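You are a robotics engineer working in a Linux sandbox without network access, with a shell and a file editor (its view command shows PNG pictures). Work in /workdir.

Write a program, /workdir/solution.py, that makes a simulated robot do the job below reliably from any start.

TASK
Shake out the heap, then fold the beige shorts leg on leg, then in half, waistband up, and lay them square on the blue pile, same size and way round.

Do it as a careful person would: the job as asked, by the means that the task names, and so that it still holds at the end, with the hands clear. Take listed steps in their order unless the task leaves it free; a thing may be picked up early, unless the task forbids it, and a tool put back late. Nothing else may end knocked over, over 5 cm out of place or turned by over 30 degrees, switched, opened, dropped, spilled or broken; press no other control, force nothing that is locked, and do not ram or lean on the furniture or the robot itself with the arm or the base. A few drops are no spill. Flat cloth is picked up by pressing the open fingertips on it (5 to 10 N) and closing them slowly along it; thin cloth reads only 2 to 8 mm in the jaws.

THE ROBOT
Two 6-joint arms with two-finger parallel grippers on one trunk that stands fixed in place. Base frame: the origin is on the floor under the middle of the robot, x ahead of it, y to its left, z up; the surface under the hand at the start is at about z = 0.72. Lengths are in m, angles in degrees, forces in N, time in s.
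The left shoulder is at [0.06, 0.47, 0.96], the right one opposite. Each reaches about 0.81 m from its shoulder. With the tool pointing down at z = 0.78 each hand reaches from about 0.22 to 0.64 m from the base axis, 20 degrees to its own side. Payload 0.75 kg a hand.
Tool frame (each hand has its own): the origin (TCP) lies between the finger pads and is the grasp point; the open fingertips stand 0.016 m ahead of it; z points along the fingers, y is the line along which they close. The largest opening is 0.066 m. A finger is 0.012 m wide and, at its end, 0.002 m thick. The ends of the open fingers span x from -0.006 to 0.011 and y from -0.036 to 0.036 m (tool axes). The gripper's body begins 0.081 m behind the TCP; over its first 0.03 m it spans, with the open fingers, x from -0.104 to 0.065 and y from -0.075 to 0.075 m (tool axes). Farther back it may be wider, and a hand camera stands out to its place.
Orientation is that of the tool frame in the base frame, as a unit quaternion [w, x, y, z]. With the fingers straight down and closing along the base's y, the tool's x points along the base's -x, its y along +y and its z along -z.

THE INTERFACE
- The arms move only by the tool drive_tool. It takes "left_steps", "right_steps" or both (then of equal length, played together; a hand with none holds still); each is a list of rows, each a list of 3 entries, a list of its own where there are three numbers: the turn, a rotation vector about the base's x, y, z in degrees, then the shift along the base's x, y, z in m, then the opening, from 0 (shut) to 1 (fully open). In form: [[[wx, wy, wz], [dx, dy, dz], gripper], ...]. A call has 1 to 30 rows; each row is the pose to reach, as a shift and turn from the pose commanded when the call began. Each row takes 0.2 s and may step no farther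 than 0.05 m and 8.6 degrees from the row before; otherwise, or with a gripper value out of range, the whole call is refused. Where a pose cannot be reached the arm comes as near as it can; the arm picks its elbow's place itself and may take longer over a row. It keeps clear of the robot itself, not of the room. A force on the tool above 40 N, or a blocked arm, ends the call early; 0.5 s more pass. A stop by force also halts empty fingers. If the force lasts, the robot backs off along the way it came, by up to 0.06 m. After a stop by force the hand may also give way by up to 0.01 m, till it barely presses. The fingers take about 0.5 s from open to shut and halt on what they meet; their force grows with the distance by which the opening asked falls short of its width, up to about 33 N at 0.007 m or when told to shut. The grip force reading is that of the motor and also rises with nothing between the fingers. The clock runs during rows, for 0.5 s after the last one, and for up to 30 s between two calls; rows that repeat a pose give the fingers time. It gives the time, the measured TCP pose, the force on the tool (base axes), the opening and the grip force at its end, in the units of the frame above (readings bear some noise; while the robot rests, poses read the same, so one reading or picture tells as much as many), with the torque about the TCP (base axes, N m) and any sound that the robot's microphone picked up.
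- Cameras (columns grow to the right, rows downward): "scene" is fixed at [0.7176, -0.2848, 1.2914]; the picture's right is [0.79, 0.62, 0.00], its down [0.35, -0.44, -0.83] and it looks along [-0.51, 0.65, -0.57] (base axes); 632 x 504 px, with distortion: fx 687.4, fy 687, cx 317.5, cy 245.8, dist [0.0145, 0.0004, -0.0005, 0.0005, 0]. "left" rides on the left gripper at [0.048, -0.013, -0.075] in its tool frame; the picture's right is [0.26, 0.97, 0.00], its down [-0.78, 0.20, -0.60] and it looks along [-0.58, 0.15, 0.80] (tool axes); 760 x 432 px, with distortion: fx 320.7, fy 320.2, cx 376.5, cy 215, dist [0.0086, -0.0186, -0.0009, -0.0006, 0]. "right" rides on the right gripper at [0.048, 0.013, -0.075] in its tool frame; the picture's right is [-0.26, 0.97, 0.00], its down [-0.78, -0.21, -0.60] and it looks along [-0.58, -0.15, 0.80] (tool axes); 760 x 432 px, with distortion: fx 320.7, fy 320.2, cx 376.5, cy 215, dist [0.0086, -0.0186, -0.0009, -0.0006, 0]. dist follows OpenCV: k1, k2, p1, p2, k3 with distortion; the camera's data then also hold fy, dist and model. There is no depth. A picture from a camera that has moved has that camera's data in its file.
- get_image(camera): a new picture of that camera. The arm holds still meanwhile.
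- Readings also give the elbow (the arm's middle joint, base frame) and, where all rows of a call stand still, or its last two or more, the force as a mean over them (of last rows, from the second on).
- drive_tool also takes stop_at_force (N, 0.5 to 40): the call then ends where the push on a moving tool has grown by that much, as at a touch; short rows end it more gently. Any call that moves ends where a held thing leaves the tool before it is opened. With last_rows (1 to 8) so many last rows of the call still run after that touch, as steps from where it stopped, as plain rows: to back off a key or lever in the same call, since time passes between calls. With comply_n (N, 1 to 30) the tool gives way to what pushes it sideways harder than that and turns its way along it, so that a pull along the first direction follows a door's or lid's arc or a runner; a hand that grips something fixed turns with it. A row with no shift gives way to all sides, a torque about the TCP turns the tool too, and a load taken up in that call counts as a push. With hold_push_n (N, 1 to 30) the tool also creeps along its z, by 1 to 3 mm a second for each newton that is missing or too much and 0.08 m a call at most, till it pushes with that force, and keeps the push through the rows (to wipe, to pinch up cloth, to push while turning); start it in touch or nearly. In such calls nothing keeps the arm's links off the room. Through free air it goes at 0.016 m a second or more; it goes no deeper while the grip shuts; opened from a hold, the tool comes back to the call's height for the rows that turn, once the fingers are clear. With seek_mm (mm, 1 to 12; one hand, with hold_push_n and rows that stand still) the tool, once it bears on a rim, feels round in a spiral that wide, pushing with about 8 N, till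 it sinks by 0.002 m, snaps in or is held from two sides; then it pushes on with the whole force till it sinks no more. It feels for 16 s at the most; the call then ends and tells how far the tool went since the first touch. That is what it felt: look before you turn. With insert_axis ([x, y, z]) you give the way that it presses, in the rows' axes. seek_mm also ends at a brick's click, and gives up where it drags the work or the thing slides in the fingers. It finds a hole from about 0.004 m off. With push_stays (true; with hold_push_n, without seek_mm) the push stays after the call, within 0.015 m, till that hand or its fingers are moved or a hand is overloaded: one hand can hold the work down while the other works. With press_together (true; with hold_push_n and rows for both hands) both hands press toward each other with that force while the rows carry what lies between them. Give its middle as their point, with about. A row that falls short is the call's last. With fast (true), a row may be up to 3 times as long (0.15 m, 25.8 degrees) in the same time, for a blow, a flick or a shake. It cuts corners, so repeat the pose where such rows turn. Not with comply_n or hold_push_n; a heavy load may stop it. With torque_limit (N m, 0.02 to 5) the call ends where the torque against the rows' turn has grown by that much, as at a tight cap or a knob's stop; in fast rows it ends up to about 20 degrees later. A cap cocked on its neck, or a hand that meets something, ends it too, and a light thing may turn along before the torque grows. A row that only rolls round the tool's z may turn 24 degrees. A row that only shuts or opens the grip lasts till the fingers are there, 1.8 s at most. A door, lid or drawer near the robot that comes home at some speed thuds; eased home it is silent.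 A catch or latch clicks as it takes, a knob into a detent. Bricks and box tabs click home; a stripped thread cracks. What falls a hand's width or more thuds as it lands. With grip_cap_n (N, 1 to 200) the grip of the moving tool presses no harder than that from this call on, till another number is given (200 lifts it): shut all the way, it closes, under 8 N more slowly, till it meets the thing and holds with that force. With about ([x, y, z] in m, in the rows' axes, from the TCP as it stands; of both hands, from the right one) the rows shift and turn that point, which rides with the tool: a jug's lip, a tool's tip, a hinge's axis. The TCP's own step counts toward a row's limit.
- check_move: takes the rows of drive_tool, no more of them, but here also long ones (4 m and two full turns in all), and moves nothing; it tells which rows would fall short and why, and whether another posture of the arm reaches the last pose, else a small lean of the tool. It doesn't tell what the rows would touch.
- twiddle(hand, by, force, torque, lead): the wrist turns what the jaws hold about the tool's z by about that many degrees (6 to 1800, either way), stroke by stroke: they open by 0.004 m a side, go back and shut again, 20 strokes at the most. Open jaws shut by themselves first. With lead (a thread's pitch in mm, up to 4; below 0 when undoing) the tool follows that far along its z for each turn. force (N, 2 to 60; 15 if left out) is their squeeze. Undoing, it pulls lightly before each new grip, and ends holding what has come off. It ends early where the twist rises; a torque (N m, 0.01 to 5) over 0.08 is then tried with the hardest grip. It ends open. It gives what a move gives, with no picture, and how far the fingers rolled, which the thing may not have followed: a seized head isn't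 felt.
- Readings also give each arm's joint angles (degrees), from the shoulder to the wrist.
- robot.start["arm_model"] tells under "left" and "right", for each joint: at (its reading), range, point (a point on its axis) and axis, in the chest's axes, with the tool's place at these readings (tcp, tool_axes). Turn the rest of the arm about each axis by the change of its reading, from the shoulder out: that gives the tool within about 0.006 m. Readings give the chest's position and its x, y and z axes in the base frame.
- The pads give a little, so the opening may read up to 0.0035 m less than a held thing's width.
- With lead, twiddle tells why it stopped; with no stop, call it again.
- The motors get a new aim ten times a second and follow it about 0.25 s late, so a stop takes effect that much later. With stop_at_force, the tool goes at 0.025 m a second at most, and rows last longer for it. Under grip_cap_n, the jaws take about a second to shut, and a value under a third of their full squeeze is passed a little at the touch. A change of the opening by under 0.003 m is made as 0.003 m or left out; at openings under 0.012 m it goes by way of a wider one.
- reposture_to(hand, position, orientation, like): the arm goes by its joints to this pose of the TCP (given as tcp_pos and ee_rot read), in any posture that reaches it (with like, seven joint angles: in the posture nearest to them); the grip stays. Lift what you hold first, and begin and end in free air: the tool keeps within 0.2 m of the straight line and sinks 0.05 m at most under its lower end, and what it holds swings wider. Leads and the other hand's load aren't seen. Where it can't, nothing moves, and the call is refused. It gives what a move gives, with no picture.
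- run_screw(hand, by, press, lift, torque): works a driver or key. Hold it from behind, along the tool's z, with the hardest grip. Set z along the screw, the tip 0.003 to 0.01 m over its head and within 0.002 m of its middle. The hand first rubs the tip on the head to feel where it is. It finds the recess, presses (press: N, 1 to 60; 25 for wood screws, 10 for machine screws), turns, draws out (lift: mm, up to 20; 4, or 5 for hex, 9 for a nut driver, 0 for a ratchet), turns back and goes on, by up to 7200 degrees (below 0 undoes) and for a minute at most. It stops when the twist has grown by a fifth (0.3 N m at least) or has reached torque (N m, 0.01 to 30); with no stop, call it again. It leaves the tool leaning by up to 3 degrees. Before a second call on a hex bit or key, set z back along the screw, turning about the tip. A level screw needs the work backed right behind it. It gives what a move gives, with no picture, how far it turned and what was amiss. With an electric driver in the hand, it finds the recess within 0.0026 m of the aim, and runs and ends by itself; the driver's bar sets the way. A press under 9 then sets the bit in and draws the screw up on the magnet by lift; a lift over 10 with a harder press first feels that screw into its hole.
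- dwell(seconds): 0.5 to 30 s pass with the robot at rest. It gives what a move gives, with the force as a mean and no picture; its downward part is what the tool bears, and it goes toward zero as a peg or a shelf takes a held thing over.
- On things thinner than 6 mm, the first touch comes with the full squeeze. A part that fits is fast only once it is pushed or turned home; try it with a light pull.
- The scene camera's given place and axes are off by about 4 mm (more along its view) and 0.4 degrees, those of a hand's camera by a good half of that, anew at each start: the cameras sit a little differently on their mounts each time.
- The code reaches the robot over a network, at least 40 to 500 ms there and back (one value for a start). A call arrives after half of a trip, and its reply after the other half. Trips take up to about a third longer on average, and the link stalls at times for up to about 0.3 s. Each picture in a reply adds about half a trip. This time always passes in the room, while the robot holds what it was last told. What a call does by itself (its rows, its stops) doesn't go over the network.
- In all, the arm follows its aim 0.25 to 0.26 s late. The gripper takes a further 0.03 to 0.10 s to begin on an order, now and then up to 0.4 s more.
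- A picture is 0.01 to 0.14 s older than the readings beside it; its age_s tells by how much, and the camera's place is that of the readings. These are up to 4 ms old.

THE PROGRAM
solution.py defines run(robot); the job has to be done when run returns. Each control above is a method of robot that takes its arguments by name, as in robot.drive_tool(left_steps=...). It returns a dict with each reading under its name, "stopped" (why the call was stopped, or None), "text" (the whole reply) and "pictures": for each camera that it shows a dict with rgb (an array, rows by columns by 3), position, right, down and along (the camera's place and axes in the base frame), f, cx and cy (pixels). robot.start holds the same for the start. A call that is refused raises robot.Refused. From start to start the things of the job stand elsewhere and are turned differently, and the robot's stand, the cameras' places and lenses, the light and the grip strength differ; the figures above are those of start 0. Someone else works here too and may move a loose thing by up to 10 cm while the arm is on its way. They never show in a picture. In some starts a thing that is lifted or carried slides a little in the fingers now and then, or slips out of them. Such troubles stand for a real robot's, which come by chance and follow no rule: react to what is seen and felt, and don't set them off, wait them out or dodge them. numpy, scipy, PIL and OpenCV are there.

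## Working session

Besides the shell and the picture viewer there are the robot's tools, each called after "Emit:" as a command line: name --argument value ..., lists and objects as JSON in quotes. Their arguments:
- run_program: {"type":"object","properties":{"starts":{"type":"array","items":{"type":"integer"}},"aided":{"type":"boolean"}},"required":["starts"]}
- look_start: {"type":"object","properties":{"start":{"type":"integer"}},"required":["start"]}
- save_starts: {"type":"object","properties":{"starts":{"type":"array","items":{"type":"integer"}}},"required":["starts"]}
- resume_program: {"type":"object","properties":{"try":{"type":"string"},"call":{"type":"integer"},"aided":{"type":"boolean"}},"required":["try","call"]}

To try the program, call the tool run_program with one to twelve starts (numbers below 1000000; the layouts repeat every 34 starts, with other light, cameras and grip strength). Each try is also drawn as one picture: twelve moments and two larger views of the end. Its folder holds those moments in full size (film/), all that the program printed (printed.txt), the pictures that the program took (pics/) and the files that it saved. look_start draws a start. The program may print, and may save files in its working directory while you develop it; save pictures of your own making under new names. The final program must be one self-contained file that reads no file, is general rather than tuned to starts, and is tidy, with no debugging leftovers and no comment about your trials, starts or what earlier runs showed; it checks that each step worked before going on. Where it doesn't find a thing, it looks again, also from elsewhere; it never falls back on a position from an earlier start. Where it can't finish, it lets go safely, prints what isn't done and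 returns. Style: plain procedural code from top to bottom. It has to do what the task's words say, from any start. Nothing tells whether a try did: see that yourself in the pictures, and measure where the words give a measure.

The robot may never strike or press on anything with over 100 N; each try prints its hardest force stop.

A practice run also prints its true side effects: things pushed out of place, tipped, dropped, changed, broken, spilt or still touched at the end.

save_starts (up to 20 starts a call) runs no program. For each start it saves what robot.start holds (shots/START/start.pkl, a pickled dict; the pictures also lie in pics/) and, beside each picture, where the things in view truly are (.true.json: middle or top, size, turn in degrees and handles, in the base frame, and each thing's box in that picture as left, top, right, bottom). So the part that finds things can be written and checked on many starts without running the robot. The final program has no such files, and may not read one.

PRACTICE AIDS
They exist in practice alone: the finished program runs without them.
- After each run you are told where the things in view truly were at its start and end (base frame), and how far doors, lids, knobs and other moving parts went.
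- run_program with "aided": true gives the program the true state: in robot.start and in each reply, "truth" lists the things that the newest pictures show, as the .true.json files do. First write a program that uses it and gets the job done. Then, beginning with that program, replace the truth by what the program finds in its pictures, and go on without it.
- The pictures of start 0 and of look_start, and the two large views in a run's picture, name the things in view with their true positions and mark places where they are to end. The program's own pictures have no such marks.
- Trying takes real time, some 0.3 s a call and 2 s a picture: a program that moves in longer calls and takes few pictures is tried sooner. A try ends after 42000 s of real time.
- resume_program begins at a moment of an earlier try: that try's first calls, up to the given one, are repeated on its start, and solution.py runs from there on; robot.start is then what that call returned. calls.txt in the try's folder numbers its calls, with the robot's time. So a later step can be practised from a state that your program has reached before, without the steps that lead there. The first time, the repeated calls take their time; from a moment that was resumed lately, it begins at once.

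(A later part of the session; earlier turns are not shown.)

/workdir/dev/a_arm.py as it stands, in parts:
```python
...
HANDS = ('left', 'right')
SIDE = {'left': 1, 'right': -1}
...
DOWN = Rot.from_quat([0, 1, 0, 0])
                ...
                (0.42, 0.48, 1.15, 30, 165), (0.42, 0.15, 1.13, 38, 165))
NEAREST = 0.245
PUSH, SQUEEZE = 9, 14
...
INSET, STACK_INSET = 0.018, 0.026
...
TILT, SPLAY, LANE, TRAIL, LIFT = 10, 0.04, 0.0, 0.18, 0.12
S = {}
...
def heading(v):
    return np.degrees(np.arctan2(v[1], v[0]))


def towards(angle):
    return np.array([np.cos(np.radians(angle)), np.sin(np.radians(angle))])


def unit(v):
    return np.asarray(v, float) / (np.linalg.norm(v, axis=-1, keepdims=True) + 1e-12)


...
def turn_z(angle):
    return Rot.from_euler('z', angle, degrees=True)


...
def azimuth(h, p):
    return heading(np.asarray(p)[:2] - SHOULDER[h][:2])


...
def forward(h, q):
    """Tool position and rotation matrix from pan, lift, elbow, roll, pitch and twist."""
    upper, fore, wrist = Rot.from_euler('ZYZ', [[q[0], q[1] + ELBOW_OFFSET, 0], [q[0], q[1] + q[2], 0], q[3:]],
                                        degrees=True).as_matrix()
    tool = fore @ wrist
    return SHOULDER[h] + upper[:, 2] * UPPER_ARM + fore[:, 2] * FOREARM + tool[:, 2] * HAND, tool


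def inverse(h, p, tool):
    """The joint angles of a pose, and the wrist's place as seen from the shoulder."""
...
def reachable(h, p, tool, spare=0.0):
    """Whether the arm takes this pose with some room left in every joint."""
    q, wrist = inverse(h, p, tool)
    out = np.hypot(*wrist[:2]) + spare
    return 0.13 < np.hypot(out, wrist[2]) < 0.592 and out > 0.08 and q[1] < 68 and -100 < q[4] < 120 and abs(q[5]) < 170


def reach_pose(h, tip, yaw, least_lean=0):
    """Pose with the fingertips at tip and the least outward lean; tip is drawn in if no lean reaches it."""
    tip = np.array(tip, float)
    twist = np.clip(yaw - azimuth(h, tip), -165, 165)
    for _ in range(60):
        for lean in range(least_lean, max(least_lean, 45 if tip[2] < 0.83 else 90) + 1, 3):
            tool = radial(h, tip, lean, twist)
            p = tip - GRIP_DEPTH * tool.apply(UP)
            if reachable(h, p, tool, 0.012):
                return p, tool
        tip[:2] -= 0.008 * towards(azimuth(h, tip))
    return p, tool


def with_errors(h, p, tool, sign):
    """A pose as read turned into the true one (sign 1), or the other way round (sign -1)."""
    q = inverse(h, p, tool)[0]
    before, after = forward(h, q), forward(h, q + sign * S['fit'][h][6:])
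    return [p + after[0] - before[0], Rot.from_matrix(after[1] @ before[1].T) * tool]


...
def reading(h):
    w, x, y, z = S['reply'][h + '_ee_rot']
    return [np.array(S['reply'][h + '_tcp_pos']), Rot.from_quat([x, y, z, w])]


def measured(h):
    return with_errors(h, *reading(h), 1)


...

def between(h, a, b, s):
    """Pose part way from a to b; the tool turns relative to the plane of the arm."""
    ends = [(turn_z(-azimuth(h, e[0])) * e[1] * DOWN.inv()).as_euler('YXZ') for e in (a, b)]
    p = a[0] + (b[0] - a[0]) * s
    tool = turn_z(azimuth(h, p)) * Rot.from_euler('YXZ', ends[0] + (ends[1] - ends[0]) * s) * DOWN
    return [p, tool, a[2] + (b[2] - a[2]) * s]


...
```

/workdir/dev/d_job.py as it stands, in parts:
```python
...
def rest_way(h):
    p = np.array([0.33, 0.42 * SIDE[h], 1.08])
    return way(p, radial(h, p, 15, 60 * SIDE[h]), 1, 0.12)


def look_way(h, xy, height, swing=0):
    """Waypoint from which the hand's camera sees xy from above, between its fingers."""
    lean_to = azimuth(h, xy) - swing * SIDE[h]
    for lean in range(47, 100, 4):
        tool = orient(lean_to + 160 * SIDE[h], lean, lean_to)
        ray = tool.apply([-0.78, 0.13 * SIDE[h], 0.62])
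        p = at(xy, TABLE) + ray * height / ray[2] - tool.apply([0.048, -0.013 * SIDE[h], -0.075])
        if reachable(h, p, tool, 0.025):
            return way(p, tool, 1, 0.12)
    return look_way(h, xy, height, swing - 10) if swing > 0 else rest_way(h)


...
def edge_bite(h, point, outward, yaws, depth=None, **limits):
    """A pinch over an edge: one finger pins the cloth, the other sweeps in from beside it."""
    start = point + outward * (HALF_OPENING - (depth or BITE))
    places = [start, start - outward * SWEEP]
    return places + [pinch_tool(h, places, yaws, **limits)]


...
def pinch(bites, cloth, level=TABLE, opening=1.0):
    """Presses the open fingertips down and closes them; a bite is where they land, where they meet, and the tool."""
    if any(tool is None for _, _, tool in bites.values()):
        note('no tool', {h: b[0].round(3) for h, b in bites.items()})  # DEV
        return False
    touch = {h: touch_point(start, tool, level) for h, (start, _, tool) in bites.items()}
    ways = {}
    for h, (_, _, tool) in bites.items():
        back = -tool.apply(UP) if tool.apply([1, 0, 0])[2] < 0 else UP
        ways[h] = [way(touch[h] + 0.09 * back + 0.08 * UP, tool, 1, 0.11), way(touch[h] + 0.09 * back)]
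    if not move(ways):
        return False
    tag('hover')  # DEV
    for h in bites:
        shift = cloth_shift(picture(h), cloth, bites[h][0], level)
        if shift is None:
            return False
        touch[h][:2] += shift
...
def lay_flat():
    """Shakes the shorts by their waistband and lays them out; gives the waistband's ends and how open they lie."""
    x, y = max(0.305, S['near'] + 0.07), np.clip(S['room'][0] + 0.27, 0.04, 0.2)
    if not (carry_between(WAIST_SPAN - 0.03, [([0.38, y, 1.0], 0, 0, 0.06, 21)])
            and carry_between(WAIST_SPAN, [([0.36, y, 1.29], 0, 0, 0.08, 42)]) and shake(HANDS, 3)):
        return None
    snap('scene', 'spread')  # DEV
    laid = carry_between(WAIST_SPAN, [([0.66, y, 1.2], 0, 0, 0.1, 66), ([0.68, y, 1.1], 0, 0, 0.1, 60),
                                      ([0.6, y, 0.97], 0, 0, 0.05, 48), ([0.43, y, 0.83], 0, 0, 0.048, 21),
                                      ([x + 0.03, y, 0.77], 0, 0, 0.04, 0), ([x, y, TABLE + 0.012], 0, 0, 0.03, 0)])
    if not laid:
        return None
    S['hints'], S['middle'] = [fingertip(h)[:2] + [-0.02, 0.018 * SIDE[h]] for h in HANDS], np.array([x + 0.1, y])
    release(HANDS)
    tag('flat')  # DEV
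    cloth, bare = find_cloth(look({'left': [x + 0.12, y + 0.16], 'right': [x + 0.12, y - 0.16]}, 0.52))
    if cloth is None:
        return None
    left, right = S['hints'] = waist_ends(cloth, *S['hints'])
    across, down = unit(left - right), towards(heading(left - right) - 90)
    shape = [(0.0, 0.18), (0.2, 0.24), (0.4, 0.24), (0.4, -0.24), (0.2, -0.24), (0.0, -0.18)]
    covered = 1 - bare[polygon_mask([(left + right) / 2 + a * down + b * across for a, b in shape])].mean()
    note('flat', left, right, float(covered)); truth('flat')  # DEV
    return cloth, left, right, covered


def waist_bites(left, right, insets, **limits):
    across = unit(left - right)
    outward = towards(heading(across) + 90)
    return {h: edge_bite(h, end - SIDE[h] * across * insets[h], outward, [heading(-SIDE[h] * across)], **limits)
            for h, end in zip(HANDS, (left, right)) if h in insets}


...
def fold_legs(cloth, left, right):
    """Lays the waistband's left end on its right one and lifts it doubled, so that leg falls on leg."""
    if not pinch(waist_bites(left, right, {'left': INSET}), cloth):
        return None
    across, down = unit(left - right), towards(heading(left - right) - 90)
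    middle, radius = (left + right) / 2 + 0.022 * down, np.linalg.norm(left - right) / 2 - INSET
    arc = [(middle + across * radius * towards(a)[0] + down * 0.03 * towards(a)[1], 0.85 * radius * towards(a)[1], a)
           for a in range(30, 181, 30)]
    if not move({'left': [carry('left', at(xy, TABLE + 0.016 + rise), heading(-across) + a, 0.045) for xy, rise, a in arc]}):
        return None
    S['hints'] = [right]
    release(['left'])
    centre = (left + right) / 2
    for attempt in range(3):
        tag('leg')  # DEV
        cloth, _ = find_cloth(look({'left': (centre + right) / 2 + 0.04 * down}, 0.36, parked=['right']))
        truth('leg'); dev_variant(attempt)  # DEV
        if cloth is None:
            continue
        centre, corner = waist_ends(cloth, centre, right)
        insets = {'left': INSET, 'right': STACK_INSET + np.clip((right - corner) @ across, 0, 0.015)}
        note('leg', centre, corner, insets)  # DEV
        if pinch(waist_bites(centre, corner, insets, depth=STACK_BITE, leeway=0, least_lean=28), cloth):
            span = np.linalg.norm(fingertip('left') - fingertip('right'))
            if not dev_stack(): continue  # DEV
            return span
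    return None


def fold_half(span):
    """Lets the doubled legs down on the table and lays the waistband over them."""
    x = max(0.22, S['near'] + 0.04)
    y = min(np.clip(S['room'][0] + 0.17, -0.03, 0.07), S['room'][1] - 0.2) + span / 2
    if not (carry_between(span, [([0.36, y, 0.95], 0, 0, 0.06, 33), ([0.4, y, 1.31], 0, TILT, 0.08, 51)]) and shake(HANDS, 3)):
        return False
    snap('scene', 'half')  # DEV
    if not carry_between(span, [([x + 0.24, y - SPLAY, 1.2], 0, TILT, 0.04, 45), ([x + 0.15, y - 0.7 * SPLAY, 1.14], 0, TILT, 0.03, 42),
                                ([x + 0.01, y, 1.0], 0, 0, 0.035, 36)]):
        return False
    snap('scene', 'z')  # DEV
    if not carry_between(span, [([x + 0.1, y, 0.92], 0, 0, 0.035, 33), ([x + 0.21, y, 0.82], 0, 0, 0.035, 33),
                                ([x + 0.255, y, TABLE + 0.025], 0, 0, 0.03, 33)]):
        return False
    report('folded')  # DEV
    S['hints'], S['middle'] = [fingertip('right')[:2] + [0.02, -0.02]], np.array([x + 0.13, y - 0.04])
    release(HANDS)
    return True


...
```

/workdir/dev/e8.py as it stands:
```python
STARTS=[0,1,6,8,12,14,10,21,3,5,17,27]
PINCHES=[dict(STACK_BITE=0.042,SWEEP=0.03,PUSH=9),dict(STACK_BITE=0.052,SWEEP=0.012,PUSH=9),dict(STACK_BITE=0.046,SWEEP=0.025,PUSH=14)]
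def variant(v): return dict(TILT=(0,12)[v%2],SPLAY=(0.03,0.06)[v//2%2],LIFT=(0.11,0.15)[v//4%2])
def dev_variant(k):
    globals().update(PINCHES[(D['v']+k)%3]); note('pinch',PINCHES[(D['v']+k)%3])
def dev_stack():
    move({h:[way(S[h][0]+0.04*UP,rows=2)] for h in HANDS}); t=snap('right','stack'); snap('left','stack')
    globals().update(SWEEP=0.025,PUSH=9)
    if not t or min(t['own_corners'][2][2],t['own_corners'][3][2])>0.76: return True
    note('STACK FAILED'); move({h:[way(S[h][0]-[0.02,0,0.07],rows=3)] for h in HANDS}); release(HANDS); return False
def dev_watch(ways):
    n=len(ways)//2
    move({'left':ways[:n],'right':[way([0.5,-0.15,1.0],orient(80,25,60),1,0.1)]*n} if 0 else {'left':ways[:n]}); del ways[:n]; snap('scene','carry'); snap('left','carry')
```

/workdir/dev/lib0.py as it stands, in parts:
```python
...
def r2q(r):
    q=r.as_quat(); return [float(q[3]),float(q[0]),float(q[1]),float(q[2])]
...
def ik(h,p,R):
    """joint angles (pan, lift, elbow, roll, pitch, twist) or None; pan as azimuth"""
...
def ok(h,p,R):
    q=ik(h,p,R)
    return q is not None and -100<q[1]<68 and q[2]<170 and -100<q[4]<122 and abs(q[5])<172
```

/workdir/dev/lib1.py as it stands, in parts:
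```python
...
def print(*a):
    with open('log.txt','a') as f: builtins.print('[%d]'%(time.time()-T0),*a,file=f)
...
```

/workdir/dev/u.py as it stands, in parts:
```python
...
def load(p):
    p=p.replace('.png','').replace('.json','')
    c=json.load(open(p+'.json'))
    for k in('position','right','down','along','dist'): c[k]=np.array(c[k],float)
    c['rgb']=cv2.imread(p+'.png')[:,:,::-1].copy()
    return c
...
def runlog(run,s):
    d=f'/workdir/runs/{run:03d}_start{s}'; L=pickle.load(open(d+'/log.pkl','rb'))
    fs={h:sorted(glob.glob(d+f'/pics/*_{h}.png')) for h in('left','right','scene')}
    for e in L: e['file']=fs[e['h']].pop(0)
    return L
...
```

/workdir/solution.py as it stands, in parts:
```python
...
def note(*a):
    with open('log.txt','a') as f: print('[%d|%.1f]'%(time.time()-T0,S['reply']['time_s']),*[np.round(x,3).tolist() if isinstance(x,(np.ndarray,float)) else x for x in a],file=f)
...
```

```bash
cd /workdir; python3 - <<'E'
s=open('dev/d_job.py').read()
s=s.replace('''    if not pinch(waist_bites(left, right, {'left': INSET}), cloth):
        return None
    across, down = unit(left - right), towards(heading(left - right) - 90)
''','''    across, down = unit(left - right), towards(heading(left - right) - 90)
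    if not pinch({'left': edge_bite('left', left - INSET * across, -down, [heading(across)])}, cloth):
        return None
''').replace("heading(-across) + a, 0.045","heading(across) - a, 0.045")
s=s.replace("y - 0.7 * SPLAY","y - 0.9 * SPLAY").replace("([x + 0.01, y, 1.0], 0, 0,","([x + 0.01, y - 0.5 * SPLAY, 1.0], 0, TILT / 2,").replace("([x + 0.1, y, 0.92], 0, 0,","([x + 0.1, y - 0.3 * SPLAY, 0.92], 0, TILT / 4,")
open('dev/d_job.py','w').write(s)
E
sed -i 's/SPLAY=(0.03,0.06)/SPLAY=(0.05,0.08)/' dev/e8.py
cat > dev/build.sh <<'E'
#!/bin/bash
cd /workdir; cat dev/a_arm.py dev/b_see.py dev/c_find.py dev/d_job.py dev/devlib.py dev/ids.py dev/$1.py > solution.py; python3 -m py_compile solution.py
E
chmod +x dev/build.sh; dev/build.sh e8
cat > dev/mock.py <<'E'
import sys,pickle,json,numpy as np,os,time
from scipy.spatial.transform import Rotation as Rot
sys.path.insert(0,'/workdir/dev')
import lib0
from u import runlog,load
class R:
    class Refused(Exception): pass
    def __init__(s,n):
        s.start=pickle.load(open(f'/workdir/shots/{n}/start.pkl','rb')); s.r=dict(s.start); s.n=n; s.L=[e for e in runlog(9,n) if e['tag']=='survey']
        s.c={h:(np.array(s.r[h+'_tcp_pos']),Rot.from_quat(np.roll(s.r[h+'_ee_rot'],-1))) for h in('left','right')}; s.t=time.time()
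    def drive_tool(s,fast=False,**k):
        r=dict(s.r); n=0
        if time.time()-s.t>1.2: print('   compute',round(time.time()-s.t,1),g['D']['tag'])
        assert not (fast and 'hold_push_n' in k)
        for h in('left','right'):
            rows=k.get(h+'_steps')
            if rows is None: continue
            assert 1<=len(rows)<=30 and n in(0,len(rows)); n=len(rows)
            p0,R0=s.c[h];pp,RR=p0,R0;bad=0
            for w,d,gr in rows:
                p=p0+d;Q=Rot.from_rotvec(np.radians(w))*R0
                assert np.linalg.norm(p-pp)<=(0.15 if fast else 0.05) and np.degrees((Q*RR.inv()).magnitude())<=(25.8 if fast else 8.6)
                if not lib0.ok(h,p,Q) and not bad: print(s.n,'t',round(r['time_s'],1),g['D']['tag'],'unreach',h,p.round(3),lib0.ik(h,p,Q));bad=1
                pp,RR=p,Q
            if 'hold_push_n' in k: p=p-[0,0,0.003]
            s.c[h]=(p-[0,0,0.005*('hold_push_n' in k)],Q)
            r[h+'_tcp_pos']=p.tolist();r[h+'_ee_rot']=lib0.r2q(Q);r[h+'_width']=max(gr*0.066,0.004)
        if s.L: r.update({k:v for k,v in s.L[0]['reply'].items() if 'joint' in k})
        r['time_s']+=0.2*n+0.7;s.r=r;s.t=time.time();return dict(r)
    def get_image(s,camera):
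        if s.L: s.last=s.L.pop(0)
        s.r['time_s']+=0.3
        return {'pictures':{camera:load(s.last['file'])},'truth':[]}
def fake(g):
    real=g['find_cloth']; rp=g['find_pile']; S=g['S']; A=np.array
    def find_cloth(views):
        t=g['D']['tag']
        if t=='survey': g['KEEP']=real(views[-2:]); return real(views)
        if t=='heap':
            w=A(r.last['truth']['beige shorts']['own_corners'][3][:2]); sg=1 if w[0]>S['middle'][0] else -1; w=w+sg*0.016*g['towards'](18)
            P=[w,w+sg*.15*g['towards'](153),w+sg*.21*g['towards'](198),w+sg*.15*g['towards'](243)]; S['hints']=[w]
        if t=='fan': h=S['hints'][0]; P=[h,h+[-.07,-.32],h+[-.2,-.29],h+[-.1,0]]
        if t=='flat': a,b=S['hints']; P=[a,b,b+[.04,0],b+[.25,-.07],b+[.44,-.07],a+[.44,.07],a+[.25,.07],a+[.04,0]]; g['AB']=a,b
        if t=='leg': a,b=g['AB']; a=(a+b)/2; P=[a,b,b+[.04,0],b+[.25,-.07],b+[.44,-.07],a+[.44,.2],a+[.1,0]]
        if t=='folded': b=S['hints'][0]; P=[b,b+[0,.19],b+[-.27,.19],b+[-.27,-.1],b+[-.1,-.1]]
        m=g['polygon_mask'](A(P)); return m,~m
    g['find_cloth']=find_cloth; g['cloth_shift']=lambda *a:np.zeros(2); g['find_pile']=lambda v:rp(v) if g['D']['tag']=='survey' else S['pile']
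    g['settle']=lambda v:v
os.chdir('/workdir/tmp')
for n in map(int,sys.argv[1:]):
    if os.path.exists('log.txt'): os.remove('log.txt')
    g={};exec(compile(open('/workdir/solution.py').read(),'/workdir/solution.py','exec'),g); r=R(n); fake(g); g['run'](r); print(n,'time',round(r.r['time_s']),g['D']['tag']); os.system('grep -E "no tool" log.txt')
E
python3 dev/mock.py 0 6 21 3 17 27
```

```text
   compute 4.3 heap
0 t 12.3 heap unreach left [0.408 0.109 1.09 ] [ -47.81666037   -1.89205206  100.7200864     8.81866805   30.41695698
 -174.91895145]
0 t 36.7 fan unreach right [0.379 0.102 1.04 ] [ 62.86284757  30.66809072  62.63207404 -11.00613822  38.00006825
 173.45683503]
0 t 61.7 flat unreach left [0.364 0.26  1.138] [ -42.56927448  -28.09725594  117.9211204    23.68546679   39.47085771
 -172.85382412]
0 t 61.7 flat unreach right [ 0.3   -0.029  1.151] [ 66.18217125  -6.3206016  101.4366879  -30.00261148  24.29774813
 177.12760509]
0 t 65.6 flat unreach left [0.351 0.27  1.098] [ -40.87915731  -27.2798784   119.94837743   16.00902472   44.76629246
 -173.56358758]
0 t 80.2 leg unreach right [ 0.304 -0.069  1.167] [  63.90328828  -12.75359741  105.26249332  -28.62747517   26.42661799
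 -178.70263626]
0 time 140 end
   compute 4.6 heap
6 t 12.3 heap unreach left [0.397 0.16  1.083] [ -45.47868334   -8.41762411  107.65116286   11.90763867   34.08830046
 -172.82546853]Traceback (most recent call last):
  File "/workdir/dev/mock.py", line 52, in <module>
    g={};exec(compile(open('/workdir/solution.py').read(),'/workdir/solution.py','exec'),g); r=R(n); fake(g); g['run'](r); print(n,'time',round(r.r['time_s']),g['D']['tag']); os.system('grep -E "no tool" log.txt')
                                                                                                              ~~~~~~~~^^^
  File "/workdir/solution.py", line 926, in run
    flat = shake_out()
  File "/workdir/solution.py", line 815, in shake_out
    if not (take_first_corner() and take_second_corner()):
            ~~~~~~~~~~~~~~~~~^^
  File "/workdir/solution.py", line 721, in take_first_corner
    cloth, bare = find_cloth(look({'left': S['middle']}, 0.42 + 0.04 * attempt, (0, 50), ['right']))
                             ~~~~^^^^^^^^^^^^^^^^^^^^^^^^^^^^^^^^^^^^^^^^^^^^^^^^^^^^^^^^^^^^^^^^^^
  File "/workdir/solution.py", line 580, in look
    move({**ways, **{h: [rest_way(h)] for h in parked}}, hold=1)
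    ~~~~^^^^^^^^^^^^^^^^^^^^^^^^^^^^^^^^^^^^^^^^^^^^^^^^^^^^^^^^
  File "/workdir/solution.py", line 176, in move
    reply = S['reply'] = S['robot'].drive_tool(**steps, **pace, **options)
                         ~~~~~~~~~~~~~~~~~~~~~^^^^^^^^^^^^^^^^^^^^^^^^^^^^
  File "/workdir/dev/mock.py", line 22, in drive_tool
    assert np.linalg.norm(p-pp)<=(0.15 if fast else 0.05) and np.degrees((Q*RR.inv()).magnitude())<=(25.8 if fast else 8.6)
           ^^^^^^^^^^^^^^^^^^^^^^^^^^^^^^^^^^^^^^^^^^^^^^^^^^^^^^^^^^^^^^^^^^^^^^^^^^^^^^^^^^^^^^^^^^^^^^^^^^^^^^^^^^^^^^^^
AssertionError
```

```bash
cd /workdir; python3 - <<'E'
s=open('dev/a_arm.py').read()
a=s.index('def between(')
s=s[:a]+'''def between(h, a, b, s, by_joints):
    """Pose part way from a to b, either by the joints or straight with the tool turning along with the arm."""
    grip = a[2] + (b[2] - a[2]) * s
    if by_joints:
        ends = [inverse(h, *e[:2])[0] for e in (a, b)]
        p, axes = forward(h, ends[0] + (ends[1] - ends[0]) * s)
        return [p, Rot.from_matrix(axes), grip]
    ends = [(turn_z(-azimuth(h, e[0])) * e[1] * DOWN.inv()).as_euler('YXZ') for e in (a, b)]
    p = a[0] + (b[0] - a[0]) * s
    return [p, turn_z(azimuth(h, p)) * Rot.from_euler('YXZ', ends[0] + (ends[1] - ends[0]) * s) * DOWN, grip]


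def row_sizes(paths):
    return np.array([(np.linalg.norm(a[0] - b[0]), np.degrees((a[1] * b[1].inv()).magnitude()))
                     for rows in paths for a, b in zip(rows, rows[1:])])


def way(p=None, tool=None, grip=None, step=0.048, rows=1, by_joints=False):
    """A waypoint; what is left out stays as it is. step is the longest row, rows their least number."""
    return {'pose': [None if p is None else np.array(p, float), tool, grip], 'step': step, 'rows': rows,
            'by_joints': by_joints}


def move(ways, hold=0, **options):
    """Drives each hand through its waypoints, all in step. False if the robot stopped early."""
    path = {h: [S['sent'][h][:2] + S[h][2:]] for h in ways}
    for points in zip(*ways.values()):
        goal, n = {}, 1
        for h, w in zip(ways, points):
            pose = [old if new is None else new for old, new in zip(S[h], w['pose'])]
            n = max(n, w['rows'], int(np.ceil(np.linalg.norm(pose[0] - S[h][0]) / w['step'] - 1e-6)))
            S[h], goal[h] = pose, with_errors(h, *pose[:2], -1) + pose[2:]
        while True:
            part = {h: [between(h, path[h][-1], goal[h], i / n, w['by_joints']) for i in range(n + 1)]
                    for h, w in zip(ways, points)}
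            if (row_sizes(part.values()) < [0.14, 24]).all():
                break
            n += 1
        for h in ways:
            path[h] += part[h][1:]
    path = {h: rows + rows[-1:] * hold for h, rows in path.items()}
    if (row_sizes(path.values()) > [0.0498, 8.5]).any():
        options['fast'] = True
    for first in range(1, len(next(iter(path.values()))), 30):
        steps = {h + '_steps': [[np.degrees((r[1] * rows[first - 1][1].inv()).as_rotvec()).round(4).tolist(),
                                 (r[0] - rows[first - 1][0]).round(6).tolist(), float(np.clip(r[2], 0, 1))]
                                for r in rows[first:first + 30]] for h, rows in path.items()}
        reply = S['reply'] = S['robot'].drive_tool(**steps, **options)
        if reply['stopped'] or any('reach' in key for key in reply):
            note('STOPPED', reply['stopped'], [(key[:5], reply[key]) for key in reply if 'reach' in key])  # DEV
            for h in ways:
                S[h], S['sent'][h] = measured(h) + S[h][2:], reading(h)
            return False
    S['sent'].update({h: rows[-1] for h, rows in path.items()})
    return True
'''
s=s.replace('''    out = np.hypot(*wrist[:2]) + spare
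    return 0.13 < np.hypot(out, wrist[2]) < 0.592 and out > 0.08 and q[1] < 68 and -100 < q[4] < 120 and abs(q[5]) < 170
''','''    _, lift, _, roll, pitch, twist = q - S['fit'][h][6:]
    out = np.hypot(*wrist[:2]) + spare
    return (0.13 < np.hypot(out, wrist[2]) < 0.592 and out > 0.08 and lift < 68
            and abs(roll) < 85 and -100 < pitch < 120 and abs(twist) < 168)
''').replace("-165, 165","-160, 160")
open('dev/a_arm.py','w').write(s)
s=open('dev/d_job.py').read()
s=s.replace("60 * SIDE[h]), 1, 0.12)","60 * SIDE[h]), 1, 0.12, by_joints=True)").replace("way(p, tool, 1, 0.12)","way(p, tool, 1, 0.12, by_joints=True)").replace("tool, 1, 0.11), way(","tool, 1, 0.11, by_joints=True), way(")
s=s.replace("lean_to + 160 * SIDE[h]","lean_to + 155 * SIDE[h]").replace("(0, 50)","(0, SWING)").replace("(50, 0)","(SWING, 0)").replace("NEAREST = ","SWING, NEAREST = 40, ")
open('dev/d_job.py','w').write(s)
E
sed -i 's/^NEAREST = /SWING, NEAREST = 40, /' dev/a_arm.py; dev/build.sh e8; python3 dev/mock.py 0 6 21 3 17 27
cat > dev/t_x.py <<'E'
exec(open('/workdir/solution.py').read())
S['fit']={h:np.zeros(12) for h in HANDS}
for h,xy,H in (('left',(.45,.13),.42),('left',(.46,-.06),.42),('left',(.4,.6),.56),('left',(.45,.4),.56),('left',(.33,.0),.36),('left',(.35,.1),.52),('right',(.4,-.05),.4),('right',(.42,0.04),.52)):
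    for sw in (0,40,-40):
        p,t,_=look_way(h,np.array(xy),H,sw)['pose']; print(h,xy,sw,p.round(2),inverse(h,p,t)[0].round(),round(heading(t.apply([0,1,0]))))
E
python3 dev/t_x.py
```

```text
   compute 4.4 heap
0 time 154 end
   compute 5.7 heap
6 time 151 end
   compute 4.8 heap
21 time 153 end
   compute 5.4 heap
3 time 149 end
   compute 4.7 heap
17 time 147 end
   compute 5.4 heap
27 time 151 end
left (0.45, 0.13) 0 [0.38 0.08 1.06] [-55.  -1. 111.  45.  17. 154.] -145
left (0.45, 0.13) 40 [0.38 0.07 1.05] [-41.   7.  95. -40.  47. -95.] 171
left (0.45, 0.13) -40 [0.5  0.05 1.05] [-55.  33.  56.  40.  66. 142.] -109
left (0.46, -0.06) 0 [ 0.37 -0.07  1.06] [-64.  19.  84.  35.  17. 166.] -155
left (0.46, -0.06) 40 [ 0.38 -0.08  1.05] [ -51.   33.   57.  -40.   55. -100.] 161
left (0.46, -0.06) -40 [ 0.28 -0.12  1.08] [-87.  42.  54.  80.  73. 113.] -108
left (0.4, 0.6) 0 [0.43 0.49 1.2 ] [ -9. -25. 104.  31.  54. 167.] -84
left (0.4, 0.6) 40 [0.42 0.47 1.19] [  13.  -23.  100.  -26.   64. -120.] -127
left (0.4, 0.6) -40 [0.53 0.6  1.19] [ -0.   9.  65.  40.  81. 147.] -47
left (0.45, 0.4) 0 [0.39 0.3  1.2 ] [-42. -27. 107.  36.  50. 163.] -114
left (0.45, 0.4) 40 [0.4  0.28 1.19] [ -17.  -18.   95.  -27.   63. -118.] -158
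left (0.45, 0.4) -40 [0.56 0.33 1.19] [-30.  17.  54.  39.  83. 150.] -78
left (0.33, 0.0) 0 [ 0.27 -0.04  1.  ] [-70.  12. 104.  41.  13. 159.] -165
left (0.33, 0.0) 40 [ 0.25 -0.03  0.99] [-59.  16.  94. -47.  42. -85.] 152
left (0.33, 0.0) -40 [ 0.35 -0.08  0.99] [-73.  36.  61.  43.  59. 137.] -128
left (0.35, 0.1) 0 [0.25 0.06 1.16] [-74. -14. 105.  32.  37. 167.] -155
left (0.35, 0.1) 40 [0.24 0.05 1.15] [ -56.   -4.   90.  -31.   58. -111.] 160
left (0.35, 0.1) -40 [ 0.35 -0.01  1.15] [-72.  24.  53.  44.  77. 145.] -118
right (0.4, -0.05) 0 [ 0.33 -0.01  1.04] [  64.    4.  108.  -49.   14. -150.] -25
right (0.4, -0.05) 40 [ 0.32 -0.    1.03] [51. 13. 91. 42. 45. 93.] 19
right (0.4, -0.05) -40 [0.41 0.03 1.03] [  67.   33.   61.  -47.   62. -135.] -63
right (0.42, 0.04) 0 [0.27 0.02 1.17] [  72.   -1.   94.  -39.   26. -162.] -25
right (0.42, 0.04) 40 [0.31 0.06 1.15] [ 54.  21.  56.  34.  64. 110.] 21
right (0.42, 0.04) -40 [ 0.33 -0.42  1.08] [ 10. -26. 113.   0.  78.  60.] 41
```

```bash
cd /workdir; sed -i 's/lean_to = azimuth(h, xy) - swing/lean_to = azimuth(h, xy) + swing/' dev/d_job.py; dev/build.sh e8; python3 dev/mock.py 1 6 5 17 | grep -v compute
```

```text
1 time 145 end
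6 time 144 end
5 time 147 end
17 time 145 end
```

Emit:
run_program --starts '[0,1,6,8,12,14,10,21,3,5,17,27]' --aided true

```text
start 0: the program ran to its end; ended at 142 s after 98 calls; force stops 0; side effects: none; picture: runs/012_start0/film.png
truly, at the start (base frame, m): beige shorts middle [0.449, 0.131, 0.753], its own corners (two of the hem, then the upper outer ends) [[0.403, 0.141, 0.721], [0.412, 0.012, 0.721], [0.517, 0.013, 0.726], [0.542, 0.161, 0.722]], the middle of its top edge [0.469, 0.055, 0.721], 18% lying open; folded blue shorts middle [0.417, 0.541, 0.752], turned -74.0 degrees; folded blue shorts middle [0.42, 0.548, 0.736], turned -77.0 degrees; pile board middle [0.419, 0.547, 0.724], turned -76.0 degrees; work basket middle [0.552, -0.249, 0.765], turned -9.0 degrees
truly, at the end (base frame, m): beige shorts middle [0.437, 0.493, 0.77], its own corners (two of the hem, then the upper outer ends) [[0.472, 0.274, 0.729], [0.468, 0.331, 0.721], [0.527, 0.625, 0.779], [0.494, 0.534, 0.762]], the middle of its top edge [0.424, 0.628, 0.775], 29% lying open; work basket middle [0.552, -0.249, 0.765], turned -9.0 degrees

start 1: the program ran to its end; ended at 144 s after 96 calls; force stops 0; side effects: none; picture: runs/012_start1/film.png
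truly, at the start (base frame, m): beige shorts middle [0.411, 0.089, 0.753], its own corners (two of the hem, then the upper outer ends) [[0.457, 0.079, 0.721], [0.448, 0.209, 0.721], [0.343, 0.207, 0.726], [0.318, 0.059, 0.722]], the middle of its top edge [0.391, 0.165, 0.721], 18% lying open; folded blue shorts middle [0.401, 0.532, 0.752], turned -90.0 degrees; work basket middle [0.597, -0.237, 0.765], turned -16.0 degrees; folded blue shorts middle [0.407, 0.538, 0.736], turned -93.0 degrees; pile board middle [0.405, 0.537, 0.724], turned -92.0 degrees
truly, at the end (base frame, m): beige shorts middle [0.422, 0.543, 0.776], its own corners (two of the hem, then the upper outer ends) [[0.541, 0.434, 0.74], [0.505, 0.464, 0.761], [0.547, 0.52, 0.794], [0.564, 0.531, 0.753]], the middle of its top edge [0.439, 0.574, 0.763], 24% lying open

start 6: the program ran to its end; ended at 80 s after 42 calls; force stops 0; side effects: shorts is still touched; picture: runs/012_start6/film.png
truly, at the start (base frame, m): beige shorts middle [0.411, 0.189, 0.753], its own corners (two of the hem, then the upper outer ends) [[0.457, 0.179, 0.721], [0.448, 0.309, 0.721], [0.343, 0.307, 0.726], [0.318, 0.159, 0.722]], the middle of its top edge [0.391, 0.265, 0.721], 18% lying open; work basket middle [0.573, -0.131, 0.765], turned -9.0 degrees; folded blue shorts middle [0.401, 0.631, 0.752], turned -74.0 degrees; pile board middle [0.403, 0.637, 0.724], turned -75.0 degrees; folded blue shorts middle [0.404, 0.638, 0.736], turned -76.0 degrees
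truly, at the end (base frame, m): beige shorts middle [0.666, 0.202, 0.888], its own corners (two of the hem, then the upper outer ends) [[0.742, 0.389, 0.722], [0.545, 0.056, 0.728], [0.649, 0.015, 1.111], [0.68, 0.371, 1.093]], the middle of its top edge [0.709, 0.192, 1.085], 19% lying open; work basket middle [0.573, -0.131, 0.765], turned -9.0 degrees

start 8: the program ran to its end; ended at 132 s after 86 calls; force stops 1, the hardest at 43 N; side effects: none; picture: runs/012_start8/film.png
truly, at the start (base frame, m): beige shorts middle [0.449, 0.081, 0.753], its own corners (two of the hem, then the upper outer ends) [[0.403, 0.091, 0.721], [0.412, -0.039, 0.721], [0.517, -0.037, 0.726], [0.542, 0.111, 0.722]], the middle of its top edge [0.469, 0.005, 0.721], 18% lying open; folded blue shorts middle [0.391, 0.533, 0.752], turned -85.0 degrees; folded blue shorts middle [0.396, 0.54, 0.736], turned -88.0 degrees; pile board middle [0.394, 0.539, 0.724], turned -87.0 degrees; work basket middle [0.58, -0.293, 0.765], turned 5.0 degrees
truly, at the end (base frame, m): beige shorts middle [0.45, 0.046, 0.732], its own corners (two of the hem, then the upper outer ends) [[0.541, 0.028, 0.721], [0.58, -0.122, 0.73], [0.605, 0.108, 0.752], [0.312, 0.29, 0.723]], the middle of its top edge [0.479, 0.199, 0.73], 40% lying open

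start 12: the program ran to its end; ended at 77 s after 49 calls; force stops 0; side effects: shorts is still touched; picture: runs/012_start12/film.png
truly, at the start (base frame, m): beige shorts middle [0.449, 0.031, 0.753], its own corners (two of the hem, then the upper outer ends) [[0.403, 0.041, 0.721], [0.412, -0.088, 0.721], [0.517, -0.087, 0.726], [0.542, 0.061, 0.722]], the middle of its top edge [0.469, -0.045, 0.721], 18% lying open; folded blue shorts middle [0.403, 0.417, 0.752], turned -100.0 degrees; work basket middle [0.649, -0.315, 0.765], turned -17.0 degrees; folded blue shorts middle [0.41, 0.422, 0.736], turned -103.0 degrees; pile board middle [0.408, 0.421, 0.724], turned -101.0 degrees
truly, at the end (base frame, m): beige shorts middle [0.331, 0.142, 0.75], its own corners (two of the hem, then the upper outer ends) [[0.372, 0.129, 0.721], [0.258, 0.279, 0.73], [0.366, 0.02, 0.726], [0.469, 0.292, 0.807]], the middle of its top edge [0.43, 0.12, 0.737], 27% lying open; folded blue shorts middle [0.403, 0.417, 0.752], turned -100.0 degrees; pile board middle [0.408, 0.421, 0.724], turned -101.0 degrees; folded blue shorts middle [0.41, 0.422, 0.736], turned -103.0 degrees

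start 14: the program ran to its end; ended at 83 s after 49 calls; force stops 0; side effects: shorts is still touched; picture: runs/012_start14/film.png
truly, at the start (base frame, m): beige shorts middle [0.461, 0.089, 0.753], its own corners (two of the hem, then the upper outer ends) [[0.507, 0.079, 0.721], [0.498, 0.209, 0.721], [0.393, 0.207, 0.726], [0.368, 0.059, 0.722]], the middle of its top edge [0.441, 0.165, 0.721], 18% lying open; folded blue shorts middle [0.412, 0.513, 0.752], turned -83.0 degrees; folded blue shorts middle [0.416, 0.519, 0.736], turned -86.0 degrees; pile board middle [0.415, 0.518, 0.724], turned -84.0 degrees
truly, at the end (base frame, m): beige shorts middle [0.309, 0.207, 0.743], its own corners (two of the hem, then the upper outer ends) [[0.365, 0.14, 0.722], [0.192, 0.353, 0.656], [0.326, 0.052, 0.754], [0.471, 0.334, 0.801]], the middle of its top edge [0.426, 0.153, 0.743], 26% lying open; folded blue shorts middle [0.412, 0.513, 0.752], turned -83.0 degrees; pile board middle [0.415, 0.518, 0.724], turned -84.0 degrees; folded blue shorts middle [0.416, 0.519, 0.736], turned -86.0 degrees

start 10: the program ran to its end; ended at 81 s after 49 calls; force stops 0; side effects: shorts is still touched; picture: runs/012_start10/film.png
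truly, at the start (base frame, m): beige shorts middle [0.461, 0.039, 0.753], its own corners (two of the hem, then the upper outer ends) [[0.507, 0.029, 0.721], [0.498, 0.159, 0.721], [0.393, 0.157, 0.726], [0.368, 0.009, 0.722]], the middle of its top edge [0.441, 0.115, 0.721], 18% lying open; work basket middle [0.59, -0.285, 0.765], turned -9.0 degrees; folded blue shorts middle [0.421, 0.46, 0.752], turned -89.0 degrees
truly, at the end (base frame, m): beige shorts middle [0.324, 0.165, 0.746], its own corners (two of the hem, then the upper outer ends) [[0.414, 0.133, 0.724], [0.178, 0.339, 0.719], [0.396, 0.08, 0.724], [0.484, 0.287, 0.799]], the middle of its top edge [0.441, 0.112, 0.745], 29% lying open; folded blue shorts middle [0.421, 0.46, 0.752], turned -89.0 degrees; pile board middle [0.425, 0.465, 0.724], turned -90.0 degrees; folded blue shorts middle [0.427, 0.466, 0.736], turned -92.0 degrees

start 21: the program ran to its end; ended at 93 s after 50 calls; force stops 0; side effects: shorts is still touched; picture: runs/012_start21/film.png
truly, at the start (base frame, m): beige shorts middle [0.399, 0.181, 0.753], its own corners (two of the hem, then the upper outer ends) [[0.353, 0.191, 0.721], [0.362, 0.062, 0.721], [0.467, 0.063, 0.726], [0.492, 0.211, 0.722]], the middle of its top edge [0.419, 0.105, 0.721], 18% lying open; work basket middle [0.529, -0.188, 0.765], turned 8.0 degrees; folded blue shorts middle [0.408, 0.644, 0.752], turned -92.0 degrees; folded blue shorts middle [0.414, 0.649, 0.736], turned -95.0 degrees; pile board middle [0.412, 0.649, 0.724], turned -94.0 degrees
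truly, at the end (base frame, m): beige shorts middle [0.674, 0.167, 0.9], its own corners (two of the hem, then the upper outer ends) [[0.745, 0.377, 0.722], [0.749, 0.035, 0.722], [0.64, -0.003, 1.095], [0.686, 0.337, 1.103]], the middle of its top edge [0.656, 0.139, 1.118], 22% lying open; work basket middle [0.529, -0.188, 0.765], turned 8.0 degrees

start 3: the program ran to its end; ended at 158 s after 100 calls; force stops 1, the hardest at 49 N; side effects: none; picture: runs/012_start3/film.png
truly, at the start (base frame, m): beige shorts middle [0.449, -0.019, 0.753], its own corners (two of the hem, then the upper outer ends) [[0.403, -0.009, 0.721], [0.412, -0.139, 0.721], [0.517, -0.137, 0.726], [0.542, 0.011, 0.722]], the middle of its top edge [0.469, -0.095, 0.721], 18% lying open; work basket middle [0.638, -0.421, 0.765], turned -3.0 degrees; folded blue shorts middle [0.458, 0.425, 0.752], turned -75.0 degrees
truly, at the end (base frame, m): beige shorts middle [0.444, -0.028, 0.73], its own corners (two of the hem, then the upper outer ends) [[0.46, 0.239, 0.727], [0.673, -0.211, 0.721], [0.255, -0.121, 0.722], [0.233, -0.122, 0.757]], the middle of its top edge [0.27, 0.019, 0.733], 59% lying open

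start 5: the program ran to its end; ended at 78 s after 49 calls; force stops 0; side effects: shorts is still touched; picture: runs/012_start5/film.png
truly, at the start (base frame, m): beige shorts middle [0.449, -0.019, 0.753], its own corners (two of the hem, then the upper outer ends) [[0.403, -0.009, 0.721], [0.412, -0.139, 0.721], [0.517, -0.137, 0.726], [0.542, 0.011, 0.722]], the middle of its top edge [0.469, -0.095, 0.721], 18% lying open; folded blue shorts middle [0.441, 0.371, 0.752], turned -110.0 degrees; pile board middle [0.447, 0.375, 0.724], turned -111.0 degrees; folded blue shorts middle [0.449, 0.375, 0.736], turned -112.0 degrees
truly, at the end (base frame, m): beige shorts middle [0.326, 0.124, 0.752], its own corners (two of the hem, then the upper outer ends) [[0.354, 0.157, 0.721], [0.253, 0.261, 0.728], [0.385, 0.015, 0.721], [0.455, 0.258, 0.796]], the middle of its top edge [0.406, 0.089, 0.731], 24% lying open; folded blue shorts middle [0.441, 0.371, 0.752], turned -110.0 degrees; pile board middle [0.447, 0.375, 0.724], turned -111.0 degrees; folded blue shorts middle [0.449, 0.375, 0.736], turned -112.0 degrees

start 17: the program ran to its end; ended at 84 s after 49 calls; force stops 0; side effects: shorts is still touched; picture: runs/012_start17/film.png
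truly, at the start (base frame, m): beige shorts middle [0.461, -0.061, 0.753], its own corners (two of the hem, then the upper outer ends) [[0.507, -0.071, 0.721], [0.498, 0.059, 0.721], [0.393, 0.057, 0.726], [0.368, -0.091, 0.722]], the middle of its top edge [0.441, 0.015, 0.721], 18% lying open; folded blue shorts middle [0.387, 0.389, 0.752], turned -101.0 degrees; folded blue shorts middle [0.393, 0.394, 0.736], turned -103.0 degrees; pile board middle [0.392, 0.394, 0.724], turned -102.0 degrees
truly, at the end (base frame, m): beige shorts middle [0.33, 0.118, 0.749], its own corners (two of the hem, then the upper outer ends) [[0.326, 0.164, 0.733], [0.32, 0.225, 0.726], [0.416, 0.03, 0.721], [0.468, 0.26, 0.799]], the middle of its top edge [0.429, 0.089, 0.729], 24% lying open; folded blue shorts middle [0.387, 0.389, 0.752], turned -101.0 degrees; pile board middle [0.392, 0.394, 0.724], turned -102.0 degrees; folded blue shorts middle [0.393, 0.394, 0.736], turned -103.0 degrees

start 27: the program ran to its end; ended at 78 s after 49 calls; force stops 0; side effects: shorts is still touched; picture: runs/012_start27/film.png
truly, at the start (base frame, m): beige shorts middle [0.411, 0.039, 0.753], its own corners (two of the hem, then the upper outer ends) [[0.457, 0.029, 0.721], [0.448, 0.159, 0.721], [0.343, 0.157, 0.726], [0.318, 0.009, 0.722]], the middle of its top edge [0.391, 0.115, 0.721], 18% lying open; work basket middle [0.56, -0.316, 0.765], turned 7.0 degrees
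truly, at the end (base frame, m): beige shorts middle [0.322, 0.137, 0.753], its own corners (two of the hem, then the upper outer ends) [[0.349, 0.174, 0.733], [0.251, 0.293, 0.723], [0.38, 0.054, 0.721], [0.482, 0.261, 0.809]], the middle of its top edge [0.435, 0.085, 0.733], 26% lying open; folded blue shorts middle [0.385, 0.529, 0.752], turned -91.0 degrees; pile board middle [0.389, 0.535, 0.724], turned -92.0 degrees; folded blue shorts middle [0.391, 0.535, 0.736], turned -93.0 degrees
```

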